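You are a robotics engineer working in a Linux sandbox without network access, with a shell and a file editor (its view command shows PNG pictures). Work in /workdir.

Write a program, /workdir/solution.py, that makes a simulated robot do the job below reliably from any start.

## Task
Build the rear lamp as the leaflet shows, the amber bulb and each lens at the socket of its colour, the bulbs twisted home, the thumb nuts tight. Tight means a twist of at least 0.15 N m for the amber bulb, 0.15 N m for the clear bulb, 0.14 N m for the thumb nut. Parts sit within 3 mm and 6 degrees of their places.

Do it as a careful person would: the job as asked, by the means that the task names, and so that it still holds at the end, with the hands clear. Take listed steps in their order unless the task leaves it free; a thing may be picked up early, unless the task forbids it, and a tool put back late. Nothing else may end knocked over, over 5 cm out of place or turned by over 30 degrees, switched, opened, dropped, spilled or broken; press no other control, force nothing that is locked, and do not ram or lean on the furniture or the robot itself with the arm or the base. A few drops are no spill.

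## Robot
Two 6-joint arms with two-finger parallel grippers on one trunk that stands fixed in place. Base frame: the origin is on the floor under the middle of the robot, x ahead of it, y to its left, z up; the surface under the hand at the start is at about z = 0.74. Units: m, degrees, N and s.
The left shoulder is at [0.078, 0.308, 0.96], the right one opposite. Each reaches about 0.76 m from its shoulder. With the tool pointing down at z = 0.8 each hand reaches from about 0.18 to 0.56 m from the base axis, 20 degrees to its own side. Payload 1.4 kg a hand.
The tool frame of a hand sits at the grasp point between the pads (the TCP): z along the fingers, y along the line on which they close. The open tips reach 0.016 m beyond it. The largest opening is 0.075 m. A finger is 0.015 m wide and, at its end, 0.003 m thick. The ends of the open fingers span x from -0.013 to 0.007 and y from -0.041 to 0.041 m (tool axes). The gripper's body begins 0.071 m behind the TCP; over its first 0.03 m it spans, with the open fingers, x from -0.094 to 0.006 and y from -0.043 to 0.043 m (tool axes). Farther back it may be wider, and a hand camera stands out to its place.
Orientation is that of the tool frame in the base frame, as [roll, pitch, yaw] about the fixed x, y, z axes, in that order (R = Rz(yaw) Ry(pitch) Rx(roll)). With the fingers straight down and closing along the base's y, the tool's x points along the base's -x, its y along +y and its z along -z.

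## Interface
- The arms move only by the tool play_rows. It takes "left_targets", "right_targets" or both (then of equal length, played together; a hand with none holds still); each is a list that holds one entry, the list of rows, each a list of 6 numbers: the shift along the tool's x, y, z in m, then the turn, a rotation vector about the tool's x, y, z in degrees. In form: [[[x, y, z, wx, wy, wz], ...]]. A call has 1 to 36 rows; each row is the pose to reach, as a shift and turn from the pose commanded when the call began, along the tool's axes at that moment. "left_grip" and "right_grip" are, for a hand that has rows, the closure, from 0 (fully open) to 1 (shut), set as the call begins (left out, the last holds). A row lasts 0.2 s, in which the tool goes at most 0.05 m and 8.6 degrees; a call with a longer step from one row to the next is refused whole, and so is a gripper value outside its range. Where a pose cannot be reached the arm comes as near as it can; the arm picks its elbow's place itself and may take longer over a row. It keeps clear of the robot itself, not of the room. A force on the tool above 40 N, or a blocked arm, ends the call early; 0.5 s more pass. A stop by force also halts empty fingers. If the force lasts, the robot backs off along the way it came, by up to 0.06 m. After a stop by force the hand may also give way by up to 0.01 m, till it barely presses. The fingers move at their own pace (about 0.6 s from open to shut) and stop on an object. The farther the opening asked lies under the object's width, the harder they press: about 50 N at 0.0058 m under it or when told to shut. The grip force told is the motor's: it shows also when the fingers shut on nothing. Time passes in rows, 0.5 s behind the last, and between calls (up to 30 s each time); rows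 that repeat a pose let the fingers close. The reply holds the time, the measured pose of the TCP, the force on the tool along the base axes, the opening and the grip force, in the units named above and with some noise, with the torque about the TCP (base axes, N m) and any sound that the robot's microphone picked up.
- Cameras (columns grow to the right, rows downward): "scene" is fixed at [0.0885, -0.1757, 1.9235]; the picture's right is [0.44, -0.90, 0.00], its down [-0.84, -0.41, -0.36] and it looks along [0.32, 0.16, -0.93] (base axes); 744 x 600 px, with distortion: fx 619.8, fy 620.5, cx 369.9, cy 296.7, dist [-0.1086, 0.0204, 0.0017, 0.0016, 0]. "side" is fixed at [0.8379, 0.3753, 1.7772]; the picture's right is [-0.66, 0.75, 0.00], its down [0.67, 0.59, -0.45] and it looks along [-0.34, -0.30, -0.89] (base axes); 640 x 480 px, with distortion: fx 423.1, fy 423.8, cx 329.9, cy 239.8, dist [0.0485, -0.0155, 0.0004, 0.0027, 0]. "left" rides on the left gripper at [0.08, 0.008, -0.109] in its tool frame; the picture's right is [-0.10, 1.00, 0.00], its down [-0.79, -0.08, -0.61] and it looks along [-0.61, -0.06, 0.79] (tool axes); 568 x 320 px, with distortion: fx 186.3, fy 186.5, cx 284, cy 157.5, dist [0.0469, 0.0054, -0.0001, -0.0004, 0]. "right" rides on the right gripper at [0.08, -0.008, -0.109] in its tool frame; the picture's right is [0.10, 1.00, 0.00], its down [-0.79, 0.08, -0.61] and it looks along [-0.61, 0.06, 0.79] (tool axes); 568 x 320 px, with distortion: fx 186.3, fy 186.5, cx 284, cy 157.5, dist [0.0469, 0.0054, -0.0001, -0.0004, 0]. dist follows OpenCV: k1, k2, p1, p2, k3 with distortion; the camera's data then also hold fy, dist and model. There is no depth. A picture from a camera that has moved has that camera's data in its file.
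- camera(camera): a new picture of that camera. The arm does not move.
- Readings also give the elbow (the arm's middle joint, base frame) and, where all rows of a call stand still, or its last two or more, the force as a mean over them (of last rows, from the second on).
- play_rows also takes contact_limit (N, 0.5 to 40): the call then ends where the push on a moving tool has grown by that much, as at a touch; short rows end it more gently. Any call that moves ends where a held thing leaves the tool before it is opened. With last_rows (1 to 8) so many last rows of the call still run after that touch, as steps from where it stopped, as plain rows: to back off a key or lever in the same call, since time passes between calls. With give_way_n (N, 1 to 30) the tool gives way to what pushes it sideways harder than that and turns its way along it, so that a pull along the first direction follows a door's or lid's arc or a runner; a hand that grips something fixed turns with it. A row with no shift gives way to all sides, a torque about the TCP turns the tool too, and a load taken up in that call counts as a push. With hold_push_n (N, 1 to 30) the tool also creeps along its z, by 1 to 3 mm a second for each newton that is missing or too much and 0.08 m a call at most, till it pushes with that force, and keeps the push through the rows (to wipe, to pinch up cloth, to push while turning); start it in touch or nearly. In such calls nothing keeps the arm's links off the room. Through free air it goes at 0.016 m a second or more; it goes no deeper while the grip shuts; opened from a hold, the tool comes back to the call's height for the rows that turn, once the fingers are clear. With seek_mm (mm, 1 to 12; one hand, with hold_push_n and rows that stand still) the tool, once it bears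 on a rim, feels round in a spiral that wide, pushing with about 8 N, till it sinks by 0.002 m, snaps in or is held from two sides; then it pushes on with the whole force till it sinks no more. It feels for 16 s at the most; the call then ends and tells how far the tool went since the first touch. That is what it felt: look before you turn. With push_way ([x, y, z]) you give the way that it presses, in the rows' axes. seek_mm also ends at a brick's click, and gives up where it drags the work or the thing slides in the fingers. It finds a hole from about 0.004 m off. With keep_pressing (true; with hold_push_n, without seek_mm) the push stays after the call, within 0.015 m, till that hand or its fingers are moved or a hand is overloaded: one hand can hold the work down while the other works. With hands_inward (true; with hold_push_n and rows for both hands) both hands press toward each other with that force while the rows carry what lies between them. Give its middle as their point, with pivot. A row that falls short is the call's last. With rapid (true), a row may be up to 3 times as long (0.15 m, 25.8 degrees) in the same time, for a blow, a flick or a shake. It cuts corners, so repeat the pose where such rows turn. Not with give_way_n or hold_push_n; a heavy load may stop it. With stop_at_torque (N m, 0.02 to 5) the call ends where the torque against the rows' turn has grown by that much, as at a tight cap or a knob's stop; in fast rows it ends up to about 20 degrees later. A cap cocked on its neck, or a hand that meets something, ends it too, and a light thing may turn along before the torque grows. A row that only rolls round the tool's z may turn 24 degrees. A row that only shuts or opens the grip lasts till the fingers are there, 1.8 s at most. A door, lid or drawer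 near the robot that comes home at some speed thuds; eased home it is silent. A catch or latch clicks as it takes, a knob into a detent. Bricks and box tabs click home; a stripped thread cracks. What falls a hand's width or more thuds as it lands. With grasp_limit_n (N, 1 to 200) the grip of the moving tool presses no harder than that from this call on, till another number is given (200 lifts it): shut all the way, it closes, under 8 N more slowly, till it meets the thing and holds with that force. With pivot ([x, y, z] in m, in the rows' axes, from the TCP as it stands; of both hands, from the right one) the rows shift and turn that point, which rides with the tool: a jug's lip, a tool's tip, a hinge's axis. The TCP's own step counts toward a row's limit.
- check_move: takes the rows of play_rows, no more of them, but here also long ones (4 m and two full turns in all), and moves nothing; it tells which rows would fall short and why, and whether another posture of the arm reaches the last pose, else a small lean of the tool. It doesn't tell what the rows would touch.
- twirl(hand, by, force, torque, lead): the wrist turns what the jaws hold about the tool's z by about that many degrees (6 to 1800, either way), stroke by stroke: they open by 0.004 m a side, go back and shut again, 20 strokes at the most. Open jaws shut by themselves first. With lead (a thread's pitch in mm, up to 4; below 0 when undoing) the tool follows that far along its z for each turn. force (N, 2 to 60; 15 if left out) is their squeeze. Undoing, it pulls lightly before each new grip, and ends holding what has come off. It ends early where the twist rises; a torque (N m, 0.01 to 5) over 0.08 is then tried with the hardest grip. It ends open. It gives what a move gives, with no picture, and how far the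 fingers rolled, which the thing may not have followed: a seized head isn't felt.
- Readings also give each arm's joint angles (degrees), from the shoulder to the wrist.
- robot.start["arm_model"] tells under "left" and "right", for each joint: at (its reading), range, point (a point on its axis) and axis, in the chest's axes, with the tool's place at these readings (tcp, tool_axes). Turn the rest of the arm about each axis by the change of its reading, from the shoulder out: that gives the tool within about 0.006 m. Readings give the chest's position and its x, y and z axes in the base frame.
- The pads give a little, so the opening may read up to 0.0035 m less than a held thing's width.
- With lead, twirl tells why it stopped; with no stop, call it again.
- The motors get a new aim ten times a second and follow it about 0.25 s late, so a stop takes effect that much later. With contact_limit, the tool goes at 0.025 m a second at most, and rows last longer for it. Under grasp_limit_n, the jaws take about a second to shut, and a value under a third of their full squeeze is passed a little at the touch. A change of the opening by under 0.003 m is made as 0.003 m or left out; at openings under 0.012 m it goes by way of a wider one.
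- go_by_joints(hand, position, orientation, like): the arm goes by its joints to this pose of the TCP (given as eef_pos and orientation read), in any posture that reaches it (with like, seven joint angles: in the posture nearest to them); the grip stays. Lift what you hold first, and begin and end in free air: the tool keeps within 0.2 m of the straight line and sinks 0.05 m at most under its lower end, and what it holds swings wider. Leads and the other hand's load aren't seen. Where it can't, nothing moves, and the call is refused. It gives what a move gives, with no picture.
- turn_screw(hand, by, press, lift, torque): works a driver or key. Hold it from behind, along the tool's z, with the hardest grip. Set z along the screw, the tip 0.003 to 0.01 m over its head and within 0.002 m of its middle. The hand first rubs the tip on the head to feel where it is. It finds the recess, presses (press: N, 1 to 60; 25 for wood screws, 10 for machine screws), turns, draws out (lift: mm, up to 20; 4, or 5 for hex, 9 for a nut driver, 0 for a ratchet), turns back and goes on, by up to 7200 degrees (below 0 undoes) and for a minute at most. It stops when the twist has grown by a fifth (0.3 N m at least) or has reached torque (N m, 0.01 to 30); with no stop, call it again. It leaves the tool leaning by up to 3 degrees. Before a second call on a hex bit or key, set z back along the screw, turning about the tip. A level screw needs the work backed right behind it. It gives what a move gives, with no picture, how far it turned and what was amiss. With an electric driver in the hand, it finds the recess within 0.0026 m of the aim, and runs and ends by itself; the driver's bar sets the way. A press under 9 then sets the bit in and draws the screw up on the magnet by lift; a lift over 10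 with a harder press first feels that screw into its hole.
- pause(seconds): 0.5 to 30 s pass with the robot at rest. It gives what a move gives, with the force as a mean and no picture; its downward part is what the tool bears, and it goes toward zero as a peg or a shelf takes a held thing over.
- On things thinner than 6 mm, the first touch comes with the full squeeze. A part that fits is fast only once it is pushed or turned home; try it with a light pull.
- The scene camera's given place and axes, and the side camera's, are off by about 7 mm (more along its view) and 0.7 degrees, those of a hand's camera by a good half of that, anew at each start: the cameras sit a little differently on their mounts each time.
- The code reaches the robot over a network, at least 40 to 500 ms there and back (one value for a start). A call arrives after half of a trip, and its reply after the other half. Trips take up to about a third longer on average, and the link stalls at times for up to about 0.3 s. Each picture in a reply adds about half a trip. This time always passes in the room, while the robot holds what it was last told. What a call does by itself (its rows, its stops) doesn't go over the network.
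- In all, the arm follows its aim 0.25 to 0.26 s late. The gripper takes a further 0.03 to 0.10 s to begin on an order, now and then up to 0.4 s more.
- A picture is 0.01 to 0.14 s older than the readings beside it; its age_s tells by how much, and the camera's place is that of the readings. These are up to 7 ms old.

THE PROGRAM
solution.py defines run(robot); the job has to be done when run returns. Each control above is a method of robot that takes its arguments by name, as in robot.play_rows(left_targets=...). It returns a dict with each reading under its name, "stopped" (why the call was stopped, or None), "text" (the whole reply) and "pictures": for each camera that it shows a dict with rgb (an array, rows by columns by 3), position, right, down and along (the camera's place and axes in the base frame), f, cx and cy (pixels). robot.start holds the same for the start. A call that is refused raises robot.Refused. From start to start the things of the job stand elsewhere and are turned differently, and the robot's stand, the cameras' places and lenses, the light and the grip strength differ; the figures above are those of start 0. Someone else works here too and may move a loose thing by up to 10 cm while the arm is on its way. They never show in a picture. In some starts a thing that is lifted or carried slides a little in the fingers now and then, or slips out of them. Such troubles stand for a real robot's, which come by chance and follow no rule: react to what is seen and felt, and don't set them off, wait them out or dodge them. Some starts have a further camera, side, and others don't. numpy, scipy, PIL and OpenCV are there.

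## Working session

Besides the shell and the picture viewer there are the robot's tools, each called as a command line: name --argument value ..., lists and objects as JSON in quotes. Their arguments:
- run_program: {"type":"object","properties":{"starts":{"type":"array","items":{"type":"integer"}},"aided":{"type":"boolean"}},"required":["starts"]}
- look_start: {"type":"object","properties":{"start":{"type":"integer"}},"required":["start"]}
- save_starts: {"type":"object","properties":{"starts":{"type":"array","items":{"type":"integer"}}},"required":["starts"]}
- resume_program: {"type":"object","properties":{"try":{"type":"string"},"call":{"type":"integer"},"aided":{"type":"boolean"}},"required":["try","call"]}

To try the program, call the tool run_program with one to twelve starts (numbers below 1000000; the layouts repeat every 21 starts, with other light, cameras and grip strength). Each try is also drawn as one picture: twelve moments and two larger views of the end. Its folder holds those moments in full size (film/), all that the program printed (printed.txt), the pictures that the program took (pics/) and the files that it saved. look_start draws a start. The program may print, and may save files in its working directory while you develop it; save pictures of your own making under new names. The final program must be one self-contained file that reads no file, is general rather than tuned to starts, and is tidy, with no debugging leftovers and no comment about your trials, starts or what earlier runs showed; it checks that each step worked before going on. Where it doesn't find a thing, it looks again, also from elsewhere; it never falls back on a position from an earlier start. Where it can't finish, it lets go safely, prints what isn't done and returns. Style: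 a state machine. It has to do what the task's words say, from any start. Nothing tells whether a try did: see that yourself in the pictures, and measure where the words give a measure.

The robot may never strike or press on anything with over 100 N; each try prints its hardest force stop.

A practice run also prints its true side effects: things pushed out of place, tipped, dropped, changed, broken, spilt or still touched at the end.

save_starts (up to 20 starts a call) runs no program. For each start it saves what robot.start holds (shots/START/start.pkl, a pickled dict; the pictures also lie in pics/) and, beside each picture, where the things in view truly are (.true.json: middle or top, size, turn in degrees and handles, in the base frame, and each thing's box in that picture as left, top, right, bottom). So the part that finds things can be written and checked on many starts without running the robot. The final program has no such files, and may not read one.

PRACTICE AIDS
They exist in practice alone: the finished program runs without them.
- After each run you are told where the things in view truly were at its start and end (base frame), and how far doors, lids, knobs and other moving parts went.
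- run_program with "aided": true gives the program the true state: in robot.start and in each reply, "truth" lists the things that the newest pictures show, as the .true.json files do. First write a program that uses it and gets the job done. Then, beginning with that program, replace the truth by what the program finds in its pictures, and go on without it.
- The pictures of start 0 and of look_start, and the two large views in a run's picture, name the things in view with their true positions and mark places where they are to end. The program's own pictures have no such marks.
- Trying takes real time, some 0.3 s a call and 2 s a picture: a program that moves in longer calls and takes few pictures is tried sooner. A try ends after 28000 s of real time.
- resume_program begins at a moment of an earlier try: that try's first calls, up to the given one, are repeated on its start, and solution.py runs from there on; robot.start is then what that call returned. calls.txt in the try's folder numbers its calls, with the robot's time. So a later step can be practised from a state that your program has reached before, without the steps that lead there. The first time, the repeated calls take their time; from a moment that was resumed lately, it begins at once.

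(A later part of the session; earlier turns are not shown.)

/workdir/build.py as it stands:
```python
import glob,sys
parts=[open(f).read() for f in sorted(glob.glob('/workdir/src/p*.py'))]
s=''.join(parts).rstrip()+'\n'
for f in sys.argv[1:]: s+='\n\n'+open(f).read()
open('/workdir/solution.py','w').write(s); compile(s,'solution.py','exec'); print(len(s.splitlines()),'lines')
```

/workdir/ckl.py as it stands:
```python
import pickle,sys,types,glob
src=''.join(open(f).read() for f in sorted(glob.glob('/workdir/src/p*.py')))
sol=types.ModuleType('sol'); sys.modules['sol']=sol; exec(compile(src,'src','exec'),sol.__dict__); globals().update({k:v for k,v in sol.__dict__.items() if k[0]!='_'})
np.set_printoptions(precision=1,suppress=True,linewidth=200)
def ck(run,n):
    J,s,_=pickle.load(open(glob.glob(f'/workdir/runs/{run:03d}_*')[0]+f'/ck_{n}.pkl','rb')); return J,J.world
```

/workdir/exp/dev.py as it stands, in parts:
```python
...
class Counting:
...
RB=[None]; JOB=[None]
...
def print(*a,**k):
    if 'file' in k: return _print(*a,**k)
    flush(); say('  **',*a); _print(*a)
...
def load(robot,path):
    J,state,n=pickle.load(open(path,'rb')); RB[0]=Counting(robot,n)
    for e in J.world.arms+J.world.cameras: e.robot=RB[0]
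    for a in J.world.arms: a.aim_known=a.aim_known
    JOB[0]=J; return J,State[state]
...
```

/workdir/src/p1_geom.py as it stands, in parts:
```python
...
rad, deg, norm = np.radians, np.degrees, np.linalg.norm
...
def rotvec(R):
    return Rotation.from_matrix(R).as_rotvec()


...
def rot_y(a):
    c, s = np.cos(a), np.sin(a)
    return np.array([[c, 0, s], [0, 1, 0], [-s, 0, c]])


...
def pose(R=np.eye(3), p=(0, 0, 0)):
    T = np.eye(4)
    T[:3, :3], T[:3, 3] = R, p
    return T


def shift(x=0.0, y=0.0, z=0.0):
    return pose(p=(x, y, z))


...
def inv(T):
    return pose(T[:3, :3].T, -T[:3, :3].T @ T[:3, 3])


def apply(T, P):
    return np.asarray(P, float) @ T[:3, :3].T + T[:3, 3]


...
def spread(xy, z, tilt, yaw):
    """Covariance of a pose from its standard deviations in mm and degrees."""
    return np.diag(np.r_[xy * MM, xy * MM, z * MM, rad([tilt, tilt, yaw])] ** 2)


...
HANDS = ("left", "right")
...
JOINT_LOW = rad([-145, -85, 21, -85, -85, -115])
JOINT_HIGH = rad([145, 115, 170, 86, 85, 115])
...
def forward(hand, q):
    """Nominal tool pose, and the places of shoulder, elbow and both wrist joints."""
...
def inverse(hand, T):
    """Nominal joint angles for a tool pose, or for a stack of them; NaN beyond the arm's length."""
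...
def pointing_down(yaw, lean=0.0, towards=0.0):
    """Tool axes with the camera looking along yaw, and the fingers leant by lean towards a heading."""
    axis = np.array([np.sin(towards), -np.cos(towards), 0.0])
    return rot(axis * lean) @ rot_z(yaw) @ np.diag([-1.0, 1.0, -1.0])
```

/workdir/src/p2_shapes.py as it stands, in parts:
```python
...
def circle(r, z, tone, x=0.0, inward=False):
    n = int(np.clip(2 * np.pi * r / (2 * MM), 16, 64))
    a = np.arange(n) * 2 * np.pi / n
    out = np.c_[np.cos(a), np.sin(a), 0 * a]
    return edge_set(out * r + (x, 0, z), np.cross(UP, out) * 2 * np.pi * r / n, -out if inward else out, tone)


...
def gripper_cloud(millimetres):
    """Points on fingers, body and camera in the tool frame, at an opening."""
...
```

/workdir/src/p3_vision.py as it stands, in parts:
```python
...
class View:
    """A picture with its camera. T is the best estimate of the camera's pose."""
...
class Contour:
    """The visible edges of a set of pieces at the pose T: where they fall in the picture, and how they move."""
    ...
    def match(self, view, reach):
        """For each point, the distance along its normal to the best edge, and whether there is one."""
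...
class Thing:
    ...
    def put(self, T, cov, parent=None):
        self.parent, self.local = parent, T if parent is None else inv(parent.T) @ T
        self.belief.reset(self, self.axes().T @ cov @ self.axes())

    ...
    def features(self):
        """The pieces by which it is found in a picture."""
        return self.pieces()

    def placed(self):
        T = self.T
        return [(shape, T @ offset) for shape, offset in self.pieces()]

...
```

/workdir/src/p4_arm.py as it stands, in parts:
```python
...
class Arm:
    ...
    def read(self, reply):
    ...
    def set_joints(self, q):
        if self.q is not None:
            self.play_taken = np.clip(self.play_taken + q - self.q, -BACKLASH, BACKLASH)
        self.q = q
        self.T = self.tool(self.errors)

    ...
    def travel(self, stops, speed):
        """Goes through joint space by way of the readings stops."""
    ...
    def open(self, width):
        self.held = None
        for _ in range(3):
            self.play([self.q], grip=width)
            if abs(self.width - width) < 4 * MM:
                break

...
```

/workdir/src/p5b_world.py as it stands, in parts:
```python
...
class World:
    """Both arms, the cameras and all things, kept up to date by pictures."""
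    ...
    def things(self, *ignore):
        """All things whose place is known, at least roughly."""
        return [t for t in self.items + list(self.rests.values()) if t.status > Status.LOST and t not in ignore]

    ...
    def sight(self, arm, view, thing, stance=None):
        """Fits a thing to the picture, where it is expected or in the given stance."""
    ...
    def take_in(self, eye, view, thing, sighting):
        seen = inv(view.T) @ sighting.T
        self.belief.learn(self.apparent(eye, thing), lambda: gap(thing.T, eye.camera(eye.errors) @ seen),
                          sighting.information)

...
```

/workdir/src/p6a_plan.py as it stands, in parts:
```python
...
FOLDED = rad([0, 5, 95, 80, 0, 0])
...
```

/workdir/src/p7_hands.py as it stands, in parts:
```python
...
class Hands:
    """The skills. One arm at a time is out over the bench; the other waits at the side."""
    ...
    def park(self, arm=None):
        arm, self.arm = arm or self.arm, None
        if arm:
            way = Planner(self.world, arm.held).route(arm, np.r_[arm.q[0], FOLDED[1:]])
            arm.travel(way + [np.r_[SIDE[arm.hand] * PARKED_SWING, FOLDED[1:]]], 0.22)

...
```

View /workdir/v/m.jpg

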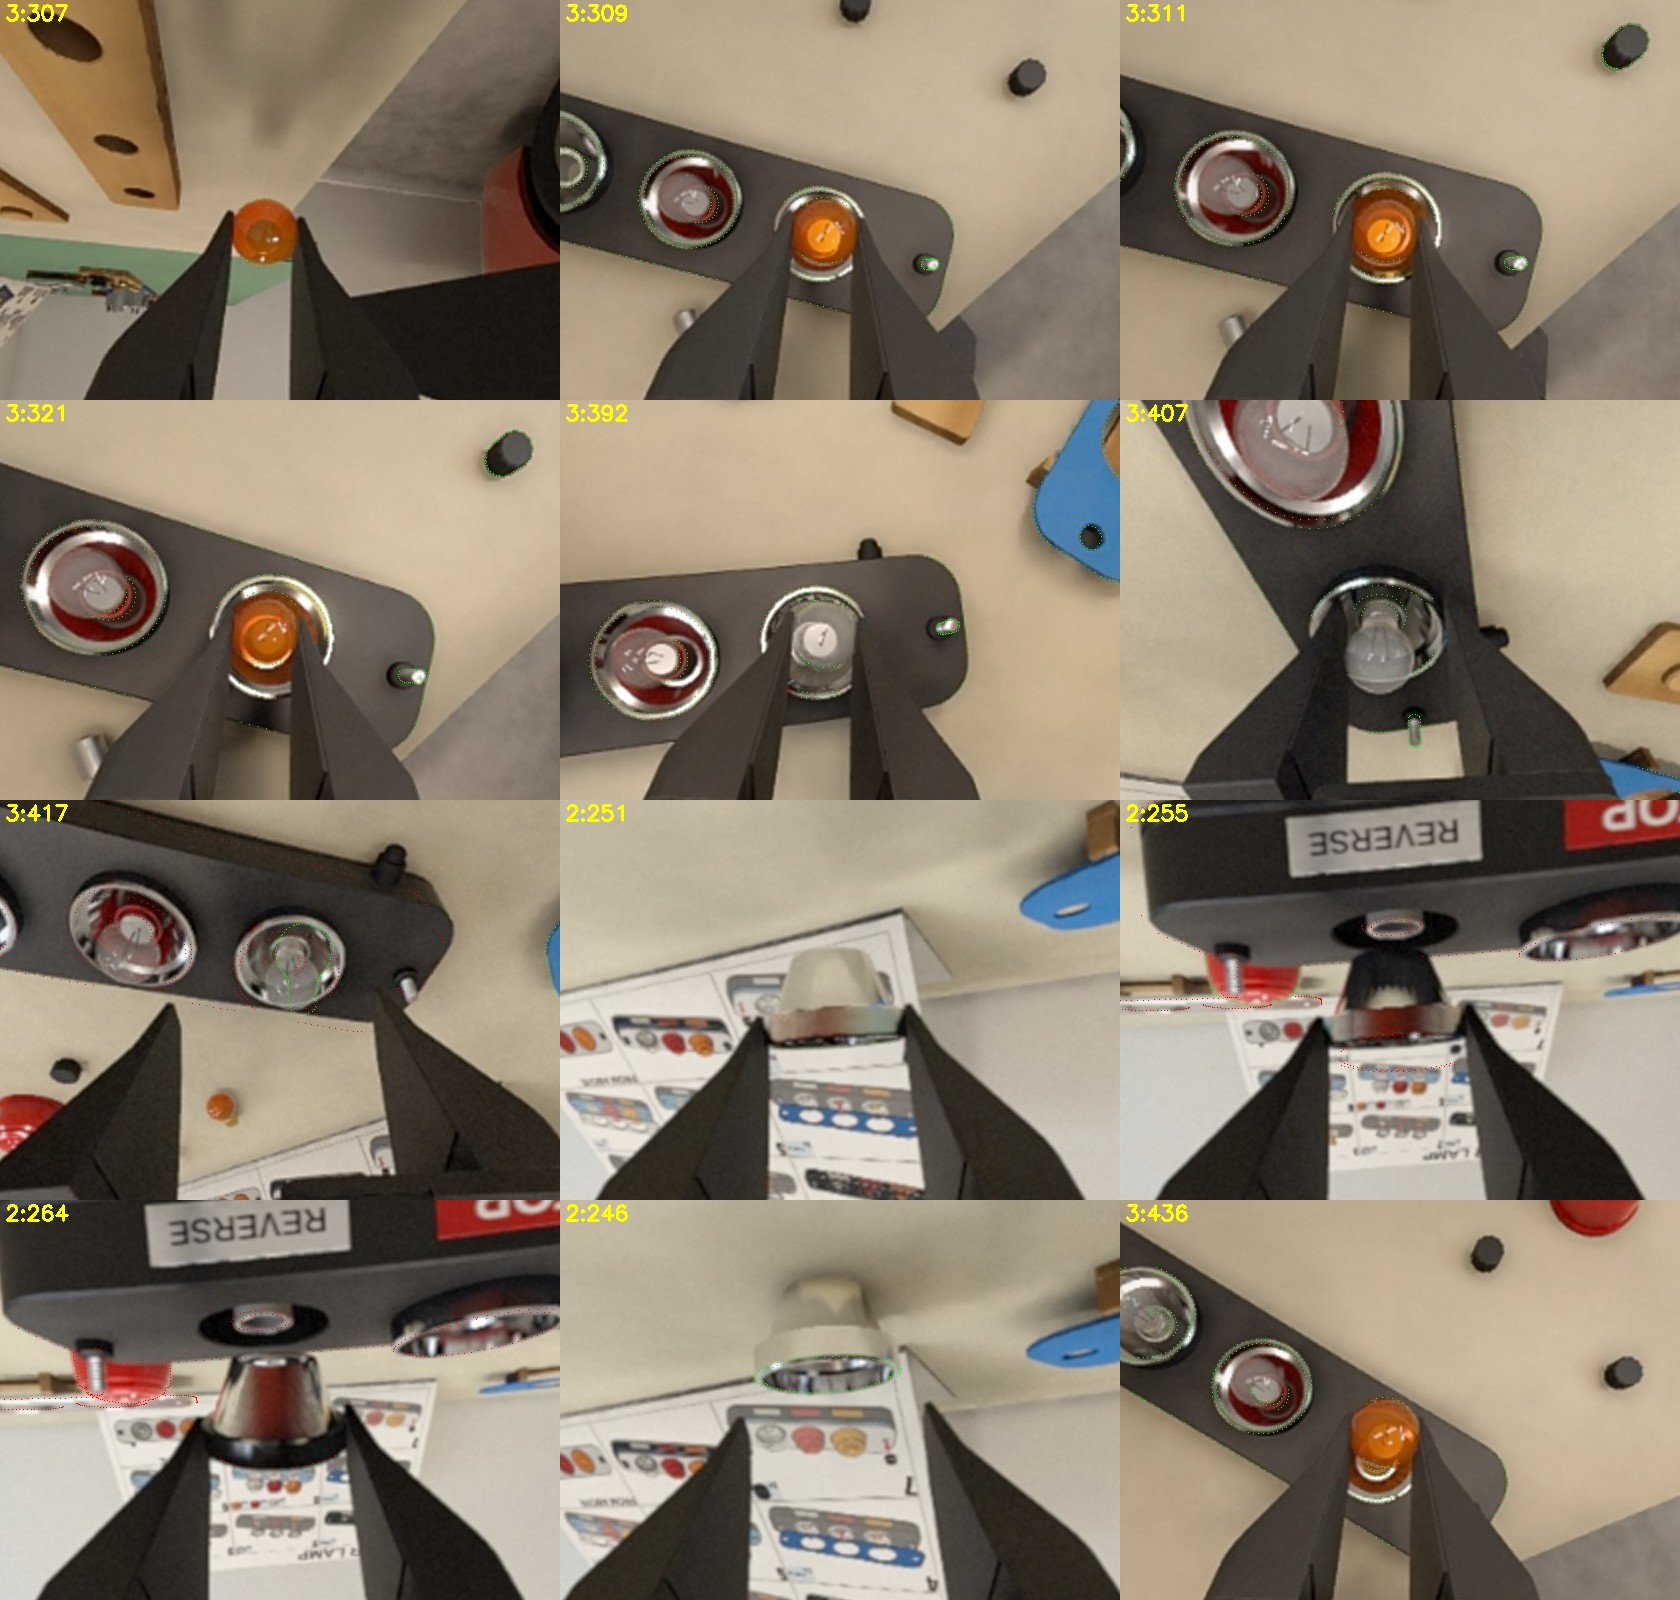

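```bash
cd /workdir && cat > exp/y.py <<'E'
def run(robot):
    RB[0]=Counting(robot); w=World(RB[0]); H=Hands(w)
    for a in w.arms: H.park(a)
    arm=w.arms[1]; arm.travel([np.r_[rad(10),FOLDED[1:]]],0.22)
    T0=forward('right',arm.aim)[0]; rng=np.random.default_rng(0); out=[]
    while len(out)<500:
        p=np.array([rng.uniform(.2,.5),rng.uniform(-.45,.3),rng.uniform(.75,.88)])
        T=pose(pointing_down(rng.uniform(-np.pi,np.pi),rad(rng.uniform(10,72)),rng.uniform(-2,2.4)),p)
        q=inverse('right',T)
        if np.isnan(q).any() or (q<JOINT_LOW+.05).any() or (q>JOINT_HIGH-.05).any(): continue
        cl=apply(T,gripper_cloud(75)); 
        if min(cl[:,0].min(),forward('right',q)[1][2][0])>.27: continue
        ts=np.linspace(0,1,25)[1:]; qs=[arm.aim+t*(q-arm.aim) for t in ts]
        D=[inv(T0)@forward('right',x)[0] for x in qs]
        r=robot.check_move(right_targets=[[[*map(float,d[:3,3]),*map(float,deg(rotvec(d[:3,:3])))] for d in D]])
        out.append((qs,r['text']))
    pickle.dump(out,open('probe.pkl','wb'))
E
python3 build.py exp/dev.py exp/y.py
```

```text
2432 lines
```

run_program --starts '[3]'

```text
start 3: the program ran to its end; ended at 104 s after 505 calls; force stops 0; side effects: none; picture: runs/039_start3/film.png
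truly, at the start (base frame, m): lamp housing middle [0.402, -0.055, 0.764], turned 13.0 degrees; reflector bowl middle [0.329, 0.404, 0.756], turned -174.0 degrees; amber lens middle [0.387, -0.555, 0.759], turned -40.0 degrees; reflector bowl middle [0.463, 0.108, 0.756], turned 65.0 degrees; red lens middle [0.454, -0.258, 0.759], turned -87.0 degrees; reflector bowl middle [0.444, 0.3, 0.764], turned -142.0 degrees; clear lens middle [0.438, -0.425, 0.759], turned -81.0 degrees; blue seal middle [0.573, 0.302, 0.758], turned -93.0 degrees; chrome bezel middle [0.555, -0.369, 0.76], turned -93.0 degrees; amber bulb middle [0.271, 0.223, 0.751], turned 36.0 degrees; clear bulb middle [0.331, 0.055, 0.751], turned -77.0 degrees; clear bulb middle [0.333, 0.284, 0.769], turned -90.0 degrees; thumb nut middle [0.435, -0.164, 0.747], turned -153.0 degrees; thumb nut middle [0.325, -0.22, 0.747], turned 174.0 degrees; bulb block middle [0.333, 0.226, 0.748], turned -90.0 degrees; reflector block middle [0.444, 0.3, 0.747], turned -85.0 degrees
truly, at the end (base frame, m): lamp housing middle [0.402, -0.055, 0.764], turned 13.0 degrees; reflector bowl middle [0.329, 0.404, 0.756], turned -174.0 degrees; amber lens middle [0.387, -0.555, 0.759], turned -40.0 degrees; reflector bowl middle [0.463, 0.108, 0.756], turned 65.0 degrees; red lens middle [0.454, -0.258, 0.759], turned -87.0 degrees; reflector bowl middle [0.444, 0.3, 0.764], turned -142.0 degrees; clear lens middle [0.438, -0.425, 0.759], turned -81.0 degrees; blue seal middle [0.573, 0.302, 0.758], turned -93.0 degrees; chrome bezel middle [0.555, -0.369, 0.76], turned -93.0 degrees; amber bulb middle [0.271, 0.223, 0.751], turned 36.0 degrees; clear bulb middle [0.331, 0.055, 0.751], turned -77.0 degrees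; clear bulb middle [0.333, 0.284, 0.769], turned -90.0 degrees; thumb nut middle [0.435, -0.164, 0.747], turned -153.0 degrees; thumb nut middle [0.325, -0.22, 0.747], turned 174.0 degrees; bezel rest middle [0.555, -0.369, 0.748], turned -93.0 degrees
```

```bash
cd /workdir && cat > pr.py <<'E'
from ckl import *
import re,collections
out=pickle.load(open('runs/039_start3/probe.pkl','rb'))
c=collections.Counter(re.sub(r'[-\d.]+','#',t)[:150] for q,t in out)
for k,v in c.most_common(6): print(v,repr(k))
print(next(t for q,t in out if 'body' in t)[:600])
E
python3 pr.py
```

```text
380 'every row is in reach'
32 "right hand would fall short: row # (row #: the arm would meet the robot's body; short by # m and # degrees; no clear posture reaches the last pose fro"
26 "right hand would fall short: row #, #, # (row #: the arm would meet the robot's body; short by # m and # degrees; no clear posture reaches the last po"
24 "right hand would fall short: row #, # (row #: the arm would meet the robot's body; short by # m and # degrees; no clear posture reaches the last pose "
11 "right hand would fall short: row #, #, #, # (row #: the arm would meet the robot's body; short by # m and # degrees; no clear posture reaches the last"
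11 "right hand would fall short: row #, #, #, #, # (row #: the arm would meet the robot's body; short by # m and # degrees; no clear posture reaches the l"
right hand would fall short: row 22, 23, 24 (row 22: the arm would meet the robot's body; short by 0.025 m and 3.0 degrees; no clear posture reaches the last pose from here; it does with the tool turned by [-9.0, 12.0, 0.0] degrees about the base axes)
```

```bash
cd /workdir && cat > pr.py <<'E'
from ckl import *
import re,collections
from scipy.optimize import minimize
out=pickle.load(open('runs/039_start3/probe.pkl','rb'))
ok=[];bad=[]
for qs,t in out:
    if 'every row' in t: ok+=qs[-4:]; continue
    k=int(re.search(r'row (\d+)',t).group(1))
    if 'body' not in t.split(';')[0]: print(t[:150]); continue
    bad.append(qs[k-1]); ok+=qs[max(k-4,0):k-1]
def pts(q):
    T,j=forward('right',q); return T,j
def depth(P,x,z,y=.36):  # distance to deck box
    d=np.c_[P[:,0]-x,np.abs(P[:,1])-y,P[:,2]-z]; return (norm(np.maximum(d,0),axis=1)+np.minimum(d.max(1),0)).min()
cam=pose(rot_y(-np.arctan2(0.61, 0.79)), (0.08, 0, -0.109))
F=[]
for q in bad[:40]:
    T,j=pts(q); cl=apply(T,gripper_cloud(75)); i=cl[:,0].argmin(); print(j[2]*1e3,j[3]*1e3,apply(T,(.08,0,-.12))*1e3,apply(T,(-.044,0,-.1))*1e3,deg(q[5]).round())
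pickle.dump((ok,bad),open('probe2.pkl','wb'))
E
python3 pr.py | head -48
```

```text
right hand would fall short: row 24 (row 24: joint 6 at its end (1 is at the shoulder); short by 0.003 m and 67.0 degrees; another posture of the arm 
[ 195.1   96.2 1029.5] [213.2 149.3 981.2] [157.9 202.2 873.2] [259.1 179.4 944. ] 61.0
[ 177.9 -107.2 1041.9] [ 168.8 -122.2  970. ] [ 265.9 -210.   989.5] [ 186.9 -149.7  912.5] -77.0
[  95.6 -120.6  991.7] [108.3 -56.3 957.3] [ 168.6 -127.3  863.2] [162.4 -24.8 935.5] -27.0
[ 157.3  143.2 1004.7] [157.3 143.5 930.7] [262.1  69.6 963.5] [197.  135.  878.3] -66.0
[ 129.2   -0.6 1042.9] [139.2  42.6 983.7] [130.  -23.1 869.1] [183.   66.3 939.8] 11.0
[ 188.  -131.   969.4] [ 176.8 -145.9  897.8] [ 220.9 -260.3  947.4] [ 204.7 -182.5  850.2] -53.0
[268.9  61.8 984.8] [282.1  84.5 915.6] [172.4  57.7 846.5] [286.9 108.7 854.1] 38.0
[ 190.2 -425.  1109.7] [ 200.9 -435.3 1037.2] [ 132.7 -343.7  970.3] [ 233.7 -417.4  982.4] -3.0
[ 193.2 -421.8 1050. ] [ 197.6 -425.8  976.3] [ 127.5 -437.4  864.5] [ 229.5 -397.   925.8] -65.0
[ 146.8 -108.6 1000.3] [160.9 -77.7 934.5] [ 230.7 -183.8  897.2] [197.2 -63.8 880.8] -51.0
[143.9 -28.1 913.8] [164.5  38.8 889.7] [179.4  35.9 758.2] [193.7  94.4 868.4] -3.0
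[160.3 -73.5 978.1] [149.5 -97.9 909.1] [ 255.5 -119.2  985.5] [ 195.5 -132.3  875.9] -87.0
[ 166.  -109.7 1042.8] [180.  -84.4 974.6] [ 243.7 -185.   916.7] [201.  -66.8 914.3] -53.0
[ 172.5  156.2 1047.2] [172.7 157.1 973.2] [286.   91.1 991.5] [204.9 150.  915.7] -73.0
[137.3 163.7 965. ] [134.9 149.3 892.5] [228.2  96.8 970.2] [188.3 133.1 856.8] -66.0
[ 196.   131.6 1039.2] [202.9 153.7 968.9] [164.9 105.6 851.6] [254.1 152.  926.8] 43.0
[119.5 177.  971.5] [115.9 148.8 903.2] [194.3  76.  981.3] [169.3 128.  869.7] -45.0
[309.   64.7 987.2] [288.2  34.2 923. ] [170.2  52.8 866.1] [283.5  -1.4 867.2] 83.0
[198.6 114.6 958.5] [191.3  92.5 888.3] [177.7 -39.1 891.7] [213.   65.5 831.8] -4.0
[ 215.5  166.2 1036.4] [208.9 146.3 965.5] [256.8  22.9 964.7] [216.  124.6 903.2] -38.0
[228.9 123.2 991.8] [225.2 113.9 918.5] [168.3   9.5 860.3] [263.1  91.5 869. ] 28.0
[ 163.2  -47.4 1008.7] [144.  -94.3 954.8] [ 257.4 -141.6 1004. ] [ 167.5 -143.   916.3] -74.0
[174.5 125.2 937.8] [190.1 183.2 894.6] [207.4 144.9 769.1] [202.9 235.5 855.9] -13.0
[ 206.7 -104.6 1026.7] [216.6 -91.3 954.6] [ 307.5 -175.1  907.2] [226.8 -80.3 890. ] -79.0
[ 165.2 -123.2  918. ] [191.8 -78.5 865.4] [ 218.8 -198.8  817.3] [250.8 -78.6 835.1] -38.0
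[163.5  -3.4 979.9] [151.4 -38.1 915.6] [ 181.5 -152.8  974.3] [189.  -75.4 875.7] -22.0
[ 208.1 -160.3 1028.8] [ 217.  -151.9  955.8] [ 128.  -203.2  872.3] [ 245.9 -168.4  898.4] 25.0
[138.2  22.6 950.1] [146.7  57.9 885.7] [213.7 -55.8 875.5] [201.1  66.2 848.6] -45.0
[ 168.7  -91.7 1039.1] [177.  -75.8 967.3] [ 157.7 -190.7  904.6] [209.3 -76.3 909.4] -8.0
[141.5 -24.4 972.2] [156.8  27.3 921.4] [207.6 -49.6 826.4] [192.8  63.5 879.1] -28.0
[ 180.9 -603.7  895.5] [ 163.4 -559.9  838.5] [ 190.8 -449.1  905.7] [ 188.4 -513.7  798. ] 23.0
[ 155.4  -37.7 1012.8] [156.3 -35.2 938.8] [ 118.8 -136.9  862.9] [204.3 -50.9 895.8] 26.0
[231.9 -85.9 999.1] [ 217.8 -103.5  928.6] [ 270.4 -223.7  946.1] [ 226.  -133.9  870.3] -59.0
[ 176.8 -180.6  986.5] [ 211.  -145.5  931. ] [ 174.6 -154.3  804.1] [ 264.3 -149.1  891.8] 30.0
[179.  -88.5 975.4] [208.1 -36.8 931.1] [298.4 -66.4 839. ] [219.9  15.8 892.5] -60.0
[154.9  56.  974.4] [163.6  88.9 908.7] [286.4  41.8 923.9] [201.7 106.3 857.2] -88.0
[186.4 -78.8 967.9] [217.6 -24.2 929. ] [171.6 -23.1 804.9] [246.1  24.4 894.2] 19.0
[ 178.1   13.3 1031.7] [191.   47.6 967.4] [248.6 -45.6 893.2] [213.4  73.6 910.7] -40.0
[197.3  30.2 903.2] [192.4  18.5 830.3] [272.8 -63.5 896. ] [237.3  -7.9 789.2] -63.0
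[ 229.8 -116.3 1024.7] [248.  -96.5 955.7] [180.3 -38.8 857.7] [282.7 -98.6 899.2] 72.0
```

```bash
cd /workdir && cat > pr2.py <<'E'
from ckl import *
from scipy.optimize import differential_evolution
ok,bad=pickle.load(open('probe2.pkl','rb'))
Q=np.array(ok+bad); y=np.r_[np.zeros(len(ok)),np.ones(len(bad))]
def S(q):
    T,j=forward('right',q)
    return np.vstack([j[1]+(j[2]-j[1])*.6,j[2],j[3],apply(T,[(-.044,0,-.12),(-.044,.05,-.085),(-.044,-.05,-.085),(.085,0,-.118)])])
P=np.array([S(q) for q in Q]); G=[0,1,2,3,4,4,5]
def room(x):
    X,Y,zl,zh=x[:4]; d=np.stack([P[...,0]-X,np.abs(P[...,1])-Y,np.maximum(P[...,2]-zh,zl-P[...,2])],-1)
    return norm(np.maximum(d,0),axis=-1)+np.minimum(d.max(-1),0)-x[4:][G]
def loss(x):
    m=room(x).min(1)/.002; return np.where(y>0,3*np.logaddexp(0,m),np.logaddexp(0,-m)).clip(0,15).sum()
r=differential_evolution(loss,[(.1,.2),(.33,.45),(.6,.93),(.85,1.)]+[(.0,.08)]*6,seed=1,maxiter=120,popsize=12)
print(r.fun,r.x*1e3); R=room(r.x); m=R.min(1)
print('bad rooms',np.sort(m[y>0])[::-1][:12]*1e3,'ok rooms',np.sort(m[y==0])[:12]*1e3, np.bincount(R[y>0].argmin(1)))
for i in np.nonzero((y>0)&(m>.008))[0]: print(P[i,[1,2,6]].ravel()*1e3,deg(Q[i]))
E
python3 pr2.py
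```

```text
609.0176366132252 [165.2 426.5 797.6 862.8  35.   25.8  28.1  32.5  24.4  12.6]
bad rooms [79.2 75.4 58.  55.5 53.2 46.6 38.1 32.9 25.  24.4 23.1 20.4] ok rooms [-22.4 -17.8 -14.7 -14.5 -14.  -13.8 -12.6 -11.7 -11.   -9.5  -8.2  -7.6] [ 0  0 11  4 48 12 44]
[ 177.9 -107.2 1041.9  168.8 -122.2  970.   269.8 -213.6  990.1] [ 58.5   6.5 143.   44.3  26.8 -76.8]
[ 190.2 -425.  1109.7  200.9 -435.3 1037.2  130.  -340.   967.5] [-43.8 -15.1 143.5  40.  -32.5  -3.3]
[ 172.5  156.2 1047.2  172.7  157.1  973.2  290.6   88.4  992.1] [ 76.1  52.3  68.6  58.4  29.8 -72.7]
[ 163.2  -47.4 1008.7  144.   -94.3  954.8  262.1 -143.6 1005.9] [ 67.8  21.3 134.   68.   37.3 -73.9]
[ 180.9 -603.7  895.5  163.4 -559.9  838.5  192.  -444.6  908.3] [-68.3  51.  119.   49.7 -37.4  22.9]
[ 184.6   53.8 1056.4  189.2   66.8  983.7  319.5   51.2  941.9] [ 70.6  31.5 102.9  34.9   0.9 -99.1]
[ 123.3 -257.5 1090.   150.4 -239.4 1023.6  143.  -351.1  943.4] [ 33.8 -46.2 162.   37.9   4.3 -41.4]
[ 110.6  -58.2 1058.1  110.1  -60.3  984.2  245.1  -73.3 1008.3] [ 78.2   7.6 136.6  37.5  31.  -96.3]
[ 221.7  -45.8 1057.7  217.7  -52.   984.   173.9 -178.7  952.6] [ 57.5  17.9 123.4  44.5   8.3 -10.9]
[ 198.9   57.8 1095.8  206.4   76.9 1024.7  271.2   -2.6  932.7] [ 68.8  29.4  96.2  38.2 -15.2 -54.9]
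[ 174.9 -362.  1101.3  176.8 -363.  1027.3  196.8 -228.9 1003.2] [-28.3 -28.1 153.2  53.3 -11.8  68.7]
[ 174.7 -395.6 1118.   195.4 -412.9 1049.1  144.7 -313.9  967.8] [-39.8 -24.4 147.2  35.8 -15.   14.4]
[ 252.3   98.4 1019.1  258.1  110.3  946.3  355.4   98.   849.5] [ 64.2  48.6  82.3  38.8 -26.7 -96. ]
[ 158.1  -96.3 1072.3  160.8  -90.7  998.6  121.8 -209.7  941.2] [ 64.3   1.  139.7  34.4  32.2   4.9]
[ 208.9 -221.5 1030.7  190.6 -231.2  959.7  273.6 -340.6  969.8] [ 27.8  -3.1 156.7  42.6  27.4 -98.3]
[ 204.4  -81.5 1054.3  203.5  -82.9  980.3  284.1 -192.6  959.5] [ 56.5  11.1 133.4  36.7  12.2 -68.8]
[ 208.8  -45.6 1067.8  212.5  -39.4  994.2  306.8 -103.7  917.1] [ 59.7  15.3 124.1  35.  -13.1 -83.2]
[243.  110.1 987.8 253.1 132.8 918.1 346.9 143.3 817.8] [ 66.   53.5  81.   25.8 -33.1 -95. ]
[ 245.5  -46.1 1019.1  274.9   -5.8  964.5  270.7  -17.9  827.3] [ 53.8  26.  122.7 -11.1 -56.5 -38.1]
[ 126.1 -133.3 1067.6  142.1  -92.9 1007.8  123.1 -167.7  893.7] [ 68.4  -9.  150.1   2.9  15.4   1.4]
[ 250.6   51.  1001.   232.4   17.6  937.6  299.1  -99.5  966.3] [ 61.5  42.7  98.4  69.9  18.8 -54.1]
[ 203.9 -617.6  896.6  179.5 -563.7  852.2  190.7 -459.2  941.1] [-65.6  52.9 112.9  67.3 -38.9  13.3]
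[ 192.2 -588.5  969.6  172.1 -544.5  913.5  284.6 -499.4  978.8] [-65.4  35.2 123.4  62.2 -45.1  72.8]
```

```bash
cd /workdir && sed -i 's/(.085,0,-.118)\])\])/(.085,0,-.118),(0,.04,0),(0,-.04,0),(-.044,.1,-.1),(-.044,-.1,-.1)])])/; s/G=\[0,1,2,3,4,4,5\]/G=[0,1,2,3,4,4,5,6,6,7,7]/; s/\[(.0,.08)\]\*6/[(-.03,.08)]*8/; s/maxiter=120/maxiter=200/' pr2.py && python3 pr2.py | head -14
```

```text
500.77075275029574 [154.2 450.  791.3 851.6  27.2  46.1  41.1  47.8  36.8  24.1  22.4 -24.6]
bad rooms [57.6 42.5 24.2 22.  21.9 18.2 17.8 17.2 17.2 16.3 15.5 14.7] ok rooms [-23.4 -18.1 -16.1 -15.2 -14.4 -14.  -13.7 -13.1 -11.6  -9.7  -9.6  -9.3] [ 0  0 11  5 41  8 42  7  5]
[ 177.9 -107.2 1041.9  168.8 -122.2  970.   269.8 -213.6  990.1] [ 58.5   6.5 143.   44.3  26.8 -76.8]
[ 190.2 -425.  1109.7  200.9 -435.3 1037.2  130.  -340.   967.5] [-43.8 -15.1 143.5  40.  -32.5  -3.3]
[ 172.5  156.2 1047.2  172.7  157.1  973.2  290.6   88.4  992.1] [ 76.1  52.3  68.6  58.4  29.8 -72.7]
[ 163.2  -47.4 1008.7  144.   -94.3  954.8  262.1 -143.6 1005.9] [ 67.8  21.3 134.   68.   37.3 -73.9]
[ 184.6   53.8 1056.4  189.2   66.8  983.7  319.5   51.2  941.9] [ 70.6  31.5 102.9  34.9   0.9 -99.1]
[ 110.6  -58.2 1058.1  110.1  -60.3  984.2  245.1  -73.3 1008.3] [ 78.2   7.6 136.6  37.5  31.  -96.3]
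[ 204.2   81.  1052.1  208.8   93.   979.2  312.5   40.2  905.6] [ 69.3  38.2  92.8  39.  -10.4 -78.7]
[ 174.7 -395.6 1118.   195.4 -412.9 1049.1  144.7 -313.9  967.8] [-39.8 -24.4 147.2  35.8 -15.   14.4]
[ 252.3   98.4 1019.1  258.1  110.3  946.3  355.4   98.   849.5] [ 64.2  48.6  82.3  38.8 -26.7 -96. ]
[ 158.1  -96.3 1072.3  160.8  -90.7  998.6  121.8 -209.7  941.2] [ 64.3   1.  139.7  34.4  32.2   4.9]
[ 208.9 -221.5 1030.7  190.6 -231.2  959.7  273.6 -340.6  969.8] [ 27.8  -3.1 156.7  42.6  27.4 -98.3]
[ 204.4  -81.5 1054.3  203.5  -82.9  980.3  284.1 -192.6  959.5] [ 56.5  11.1 133.4  36.7  12.2 -68.8]
```

```bash
cd /workdir && ls runs/038_start1/pics | head -4; cat runs/038_start1/pics/254_right.json | head -c 600; echo; cat >> ckl.py <<'E'

import json,re,os
def rdir(run,start): return glob.glob(f'/workdir/runs/{run:03d}_start{start}')[0]
def cks(d): return sorted(int(re.search(r'ck_(\d+)',f).group(1)) for f in glob.glob(d+'/ck_*.pkl'))
def ckd(d,n):
    J,s,_=pickle.load(open(f'{d}/ck_{n}.pkl','rb')); return J,J.world
class FakeRobot:
    def __init__(s,pic,hand): s.pic,s.hand=pic,hand
    def camera(s,camera): return {'pictures':{camera:s.pic}}
def picture(d,n):
    f=glob.glob(f'{d}/pics/{n:03d}_*.png')[0]; p=json.load(open(f[:-4]+'.json')); p['rgb']=cv2.imread(f)[...,::-1]
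    return p,os.path.basename(f)[:-4].split('_')[1]
def replay(d,n,k=None,width=None):
    """world at the checkpoint k (default: the last one before n), with picture n"""
    J,w=ckd(d,k if k is not None else max(c for c in cks(d) if c<n)); p,hand=picture(d,n); arm=w.arms[HANDS.index(hand)]
    arm.robot=FakeRobot(p,hand); arm.set_joints(inverse(hand,View(p).told@inv(arm.mount)))
    if width: arm.width=width
    return J,w,arm,w.picture(arm)
def draw(view,sets,k=3,crop=None):
    im=cv2.resize((255*(view.rgb[...,::-1]/255.)**0.75).astype(np.uint8),None,fx=k,fy=k,interpolation=cv2.INTER_CUBIC)
    for pts,col in sets:
        for u in pts: cv2.circle(im,tuple(np.round((u+0.5)*k-0.5).astype(int)),1,col,-1)
    return im if crop is None else im[crop[1]*k:crop[3]*k,crop[0]*k:crop[2]*k]
def hits(w,view,thing,T):
    own=w.housing.fitted if thing is w.housing else []
    c=Contour(view,thing.features(),T,[p for t in w.things(thing,*own) for p in t.placed()]); m,f=c.match(view,2.)
    return c,m,f
E
cat > t1.py <<'E'
from ckl import *
ims=[]
for s,n,wd,crop in [(1,254,.038,(190,0,400,250)),(3,407,.038,(130,0,340,250)),(1,389,.017,(100,0,568,125))]:
    J,w,arm,view=replay(rdir(38,s),n,width=wd)
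    if s==1 and n==389: w.seal.put(shift(z=.3)@w.seal.T,spread(1,1,1,1))
    for _ in range(2):
        g=w.sight(arm,view,w.housing); w.take_in(arm,view,w.housing,g)
    g=w.sight(arm,view,w.housing); c,m,f=hits(w,view,w.housing,g.T); ok=f&(np.abs(m)<.8)
    print(s,n,round(g.fit,2),[(t,round(c.weight[c.tone==t].sum()),round(c.weight[ok&(c.tone==t)].sum()),round(c.weight[f&(c.tone==t)].sum()),np.round(np.median(m[f&(c.tone==t)]),2)) for t in np.unique(c.tone).tolist()])
    ims.append(draw(view,[(c.at[ok],(0,255,0)),(c.at[f&~ok],(0,255,255)),(c.at[~f],(0,0,255))],3,crop))
top=np.hstack(ims[:2]); top=np.pad(top,((0,0),(0,ims[2].shape[1]-top.shape[1]),(0,0)))
cv2.imwrite('v/m.jpg',np.vstack([top,ims[2]]),[1,90])
E
python3 t1.py
```

```text
000_left.json
000_left.png
000_right.json
000_right.png

1 254 0.55 [(0, 116, 108, 112, np.float64(0.02)), (1, 270, 160, 214, np.float64(-0.12)), (4, 201, 56, 140, np.float64(0.0))]cat: runs/038_start1/pics/254_right.json: No such file or directory
Traceback (most recent call last):
  File "/workdir/t1.py", line 4, in <module>
    J,w,arm,view=replay(rdir(38,s),n,width=wd)
                 ~~~~~~^^^^^^^^^^^^^^^^^^^^^^^
  File "/workdir/ckl.py", line 21, in replay
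    J,w=ckd(d,k if k is not None else max(c for c in cks(d) if c<n)); p,hand=picture(d,n); arm=w.arms[HANDS.index(hand)]
                                                                             ~~~~~~~^^^^^
  File "/workdir/ckl.py", line 17, in picture
    f=glob.glob(f'{d}/pics/{n:03d}_*.png')[0]; p=json.load(open(f[:-4]+'.json')); p['rgb']=cv2.imread(f)[...,::-1]
      ~~~~~~~~~~~~~~~~~~~~~~~~~~~~~~~~~~~~^^^
IndexError: list index out of range
```

View /workdir/v/m.jpg

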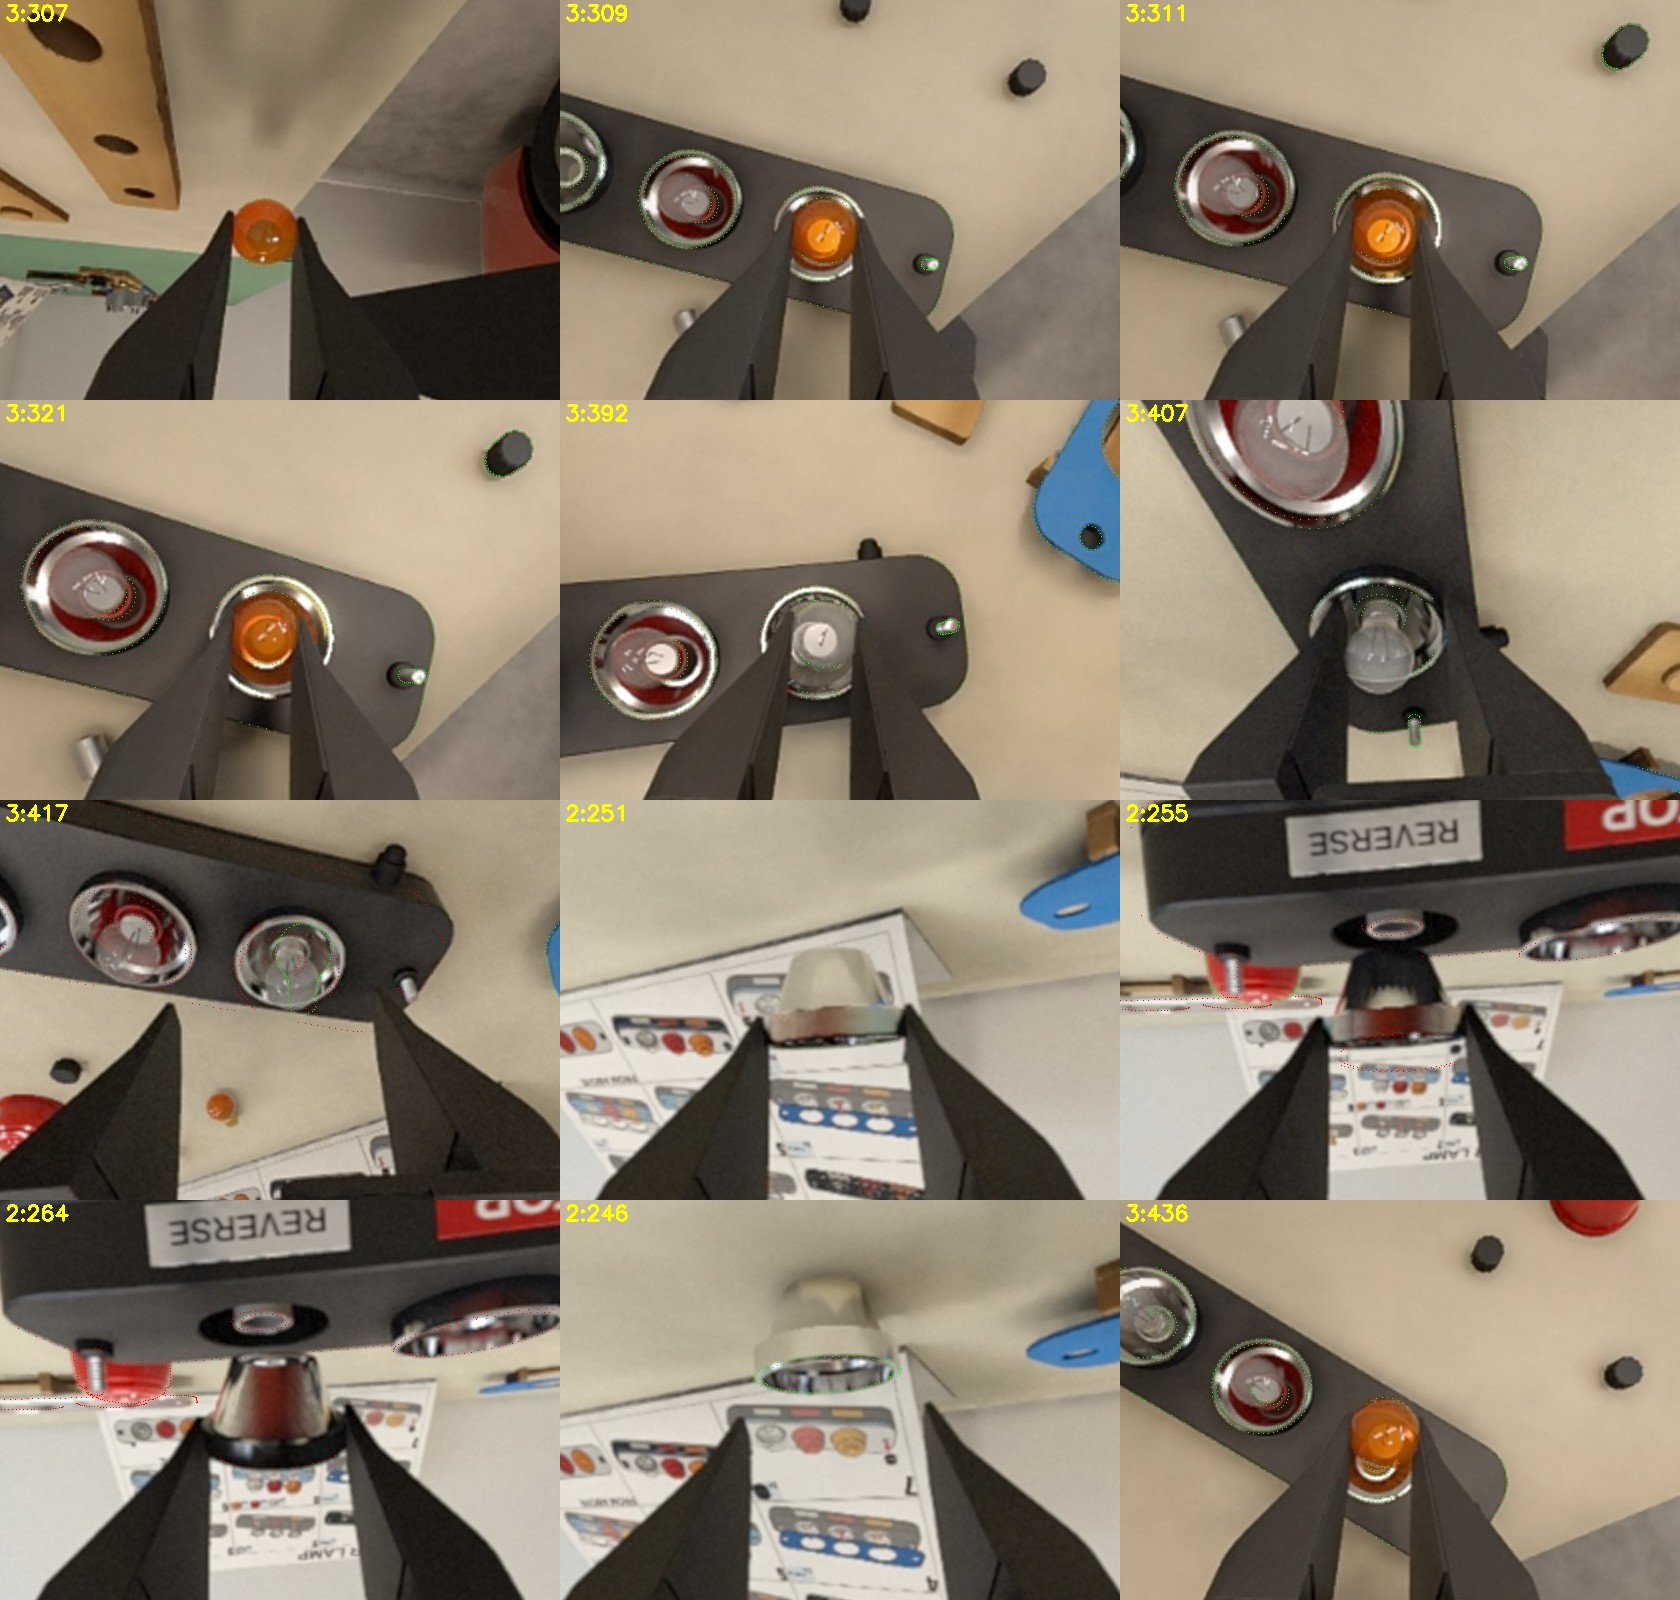

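```bash
cd /workdir && ls runs/038_start1/pics | grep png | sed -n '60,75p' | tr '\n' ' '; echo; ls runs/038_start3/pics | grep png | tail -22 | tr '\n' ' '; echo; ls runs/038_start3/pics | wc -l;  grep -c camera runs/038_start3/calls.txt; sed -n '252,256p' runs/038_start1/calls.txt; du -sh runs; df -h /workdir | tail -1
```

```text
224_left.png 227_left.png 229_left.png 235_left.png 239_left.png 241_left.png 249_left.png 252_left.png 254_left.png 260_left.png 264_left.png 267_left.png 273_left.png 275_left.png 277_left.png 290_right.png 
376_right.png 384_right.png 388_right.png 391_right.png 394_right.png 414_left.png 420_right.png 423_right.png 437_right.png 439_right.png 441_right.png 453_left.png 455_left.png 457_left.png 467_left.png 474_right.png 476_right.png 484_right.png 487_right.png 489_right.png 499_right.png 501_right.png 
200
96
252 424.3 s camera
253 427.0 s play_rows
254 427.1 s camera
255 428.2 s play_rows
256 430.2 s play_rows
1.3G	runs
/dev/vda        252G  3.1G   79G   4% /
```

```bash
cd /workdir && python3 - <<'E'
s=open('ckl.py').read()
s=s.replace("f=glob.glob(f'{d}/pics/{n:03d}_*.png')[0];","""cams=[int(l.split()[0]) for l in open(d+'/calls.txt') if l.strip().endswith('camera')]
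    fs=sorted((f for f in glob.glob(d+'/pics/*.png') if not os.path.basename(f).startswith('000')),key=lambda f:int(os.path.basename(f).split('_')[0]))
    f=fs[cams.index(n)-len(cams)];""")
open('ckl.py','w').write(s)
E
python3 t1.py
```

```text
1 254 0.56 [(0, 52, 44, 48, np.float64(0.07)), (1, 249, 107, 186, np.float64(0.06)), (4, 138, 84, 125, np.float64(0.39))]
3 407 0.53 [(0, 113, 113, 113, np.float64(-0.08)), (1, 209, 48, 120, np.float64(-0.8)), (4, 131, 95, 115, np.float64(0.14))]
1 389 0.65 [(0, 175, 165, 173, np.float64(-0.09)), (1, 261, 124, 181, np.float64(-0.33)), (4, 214, 139, 196, np.float64(0.15))]
```

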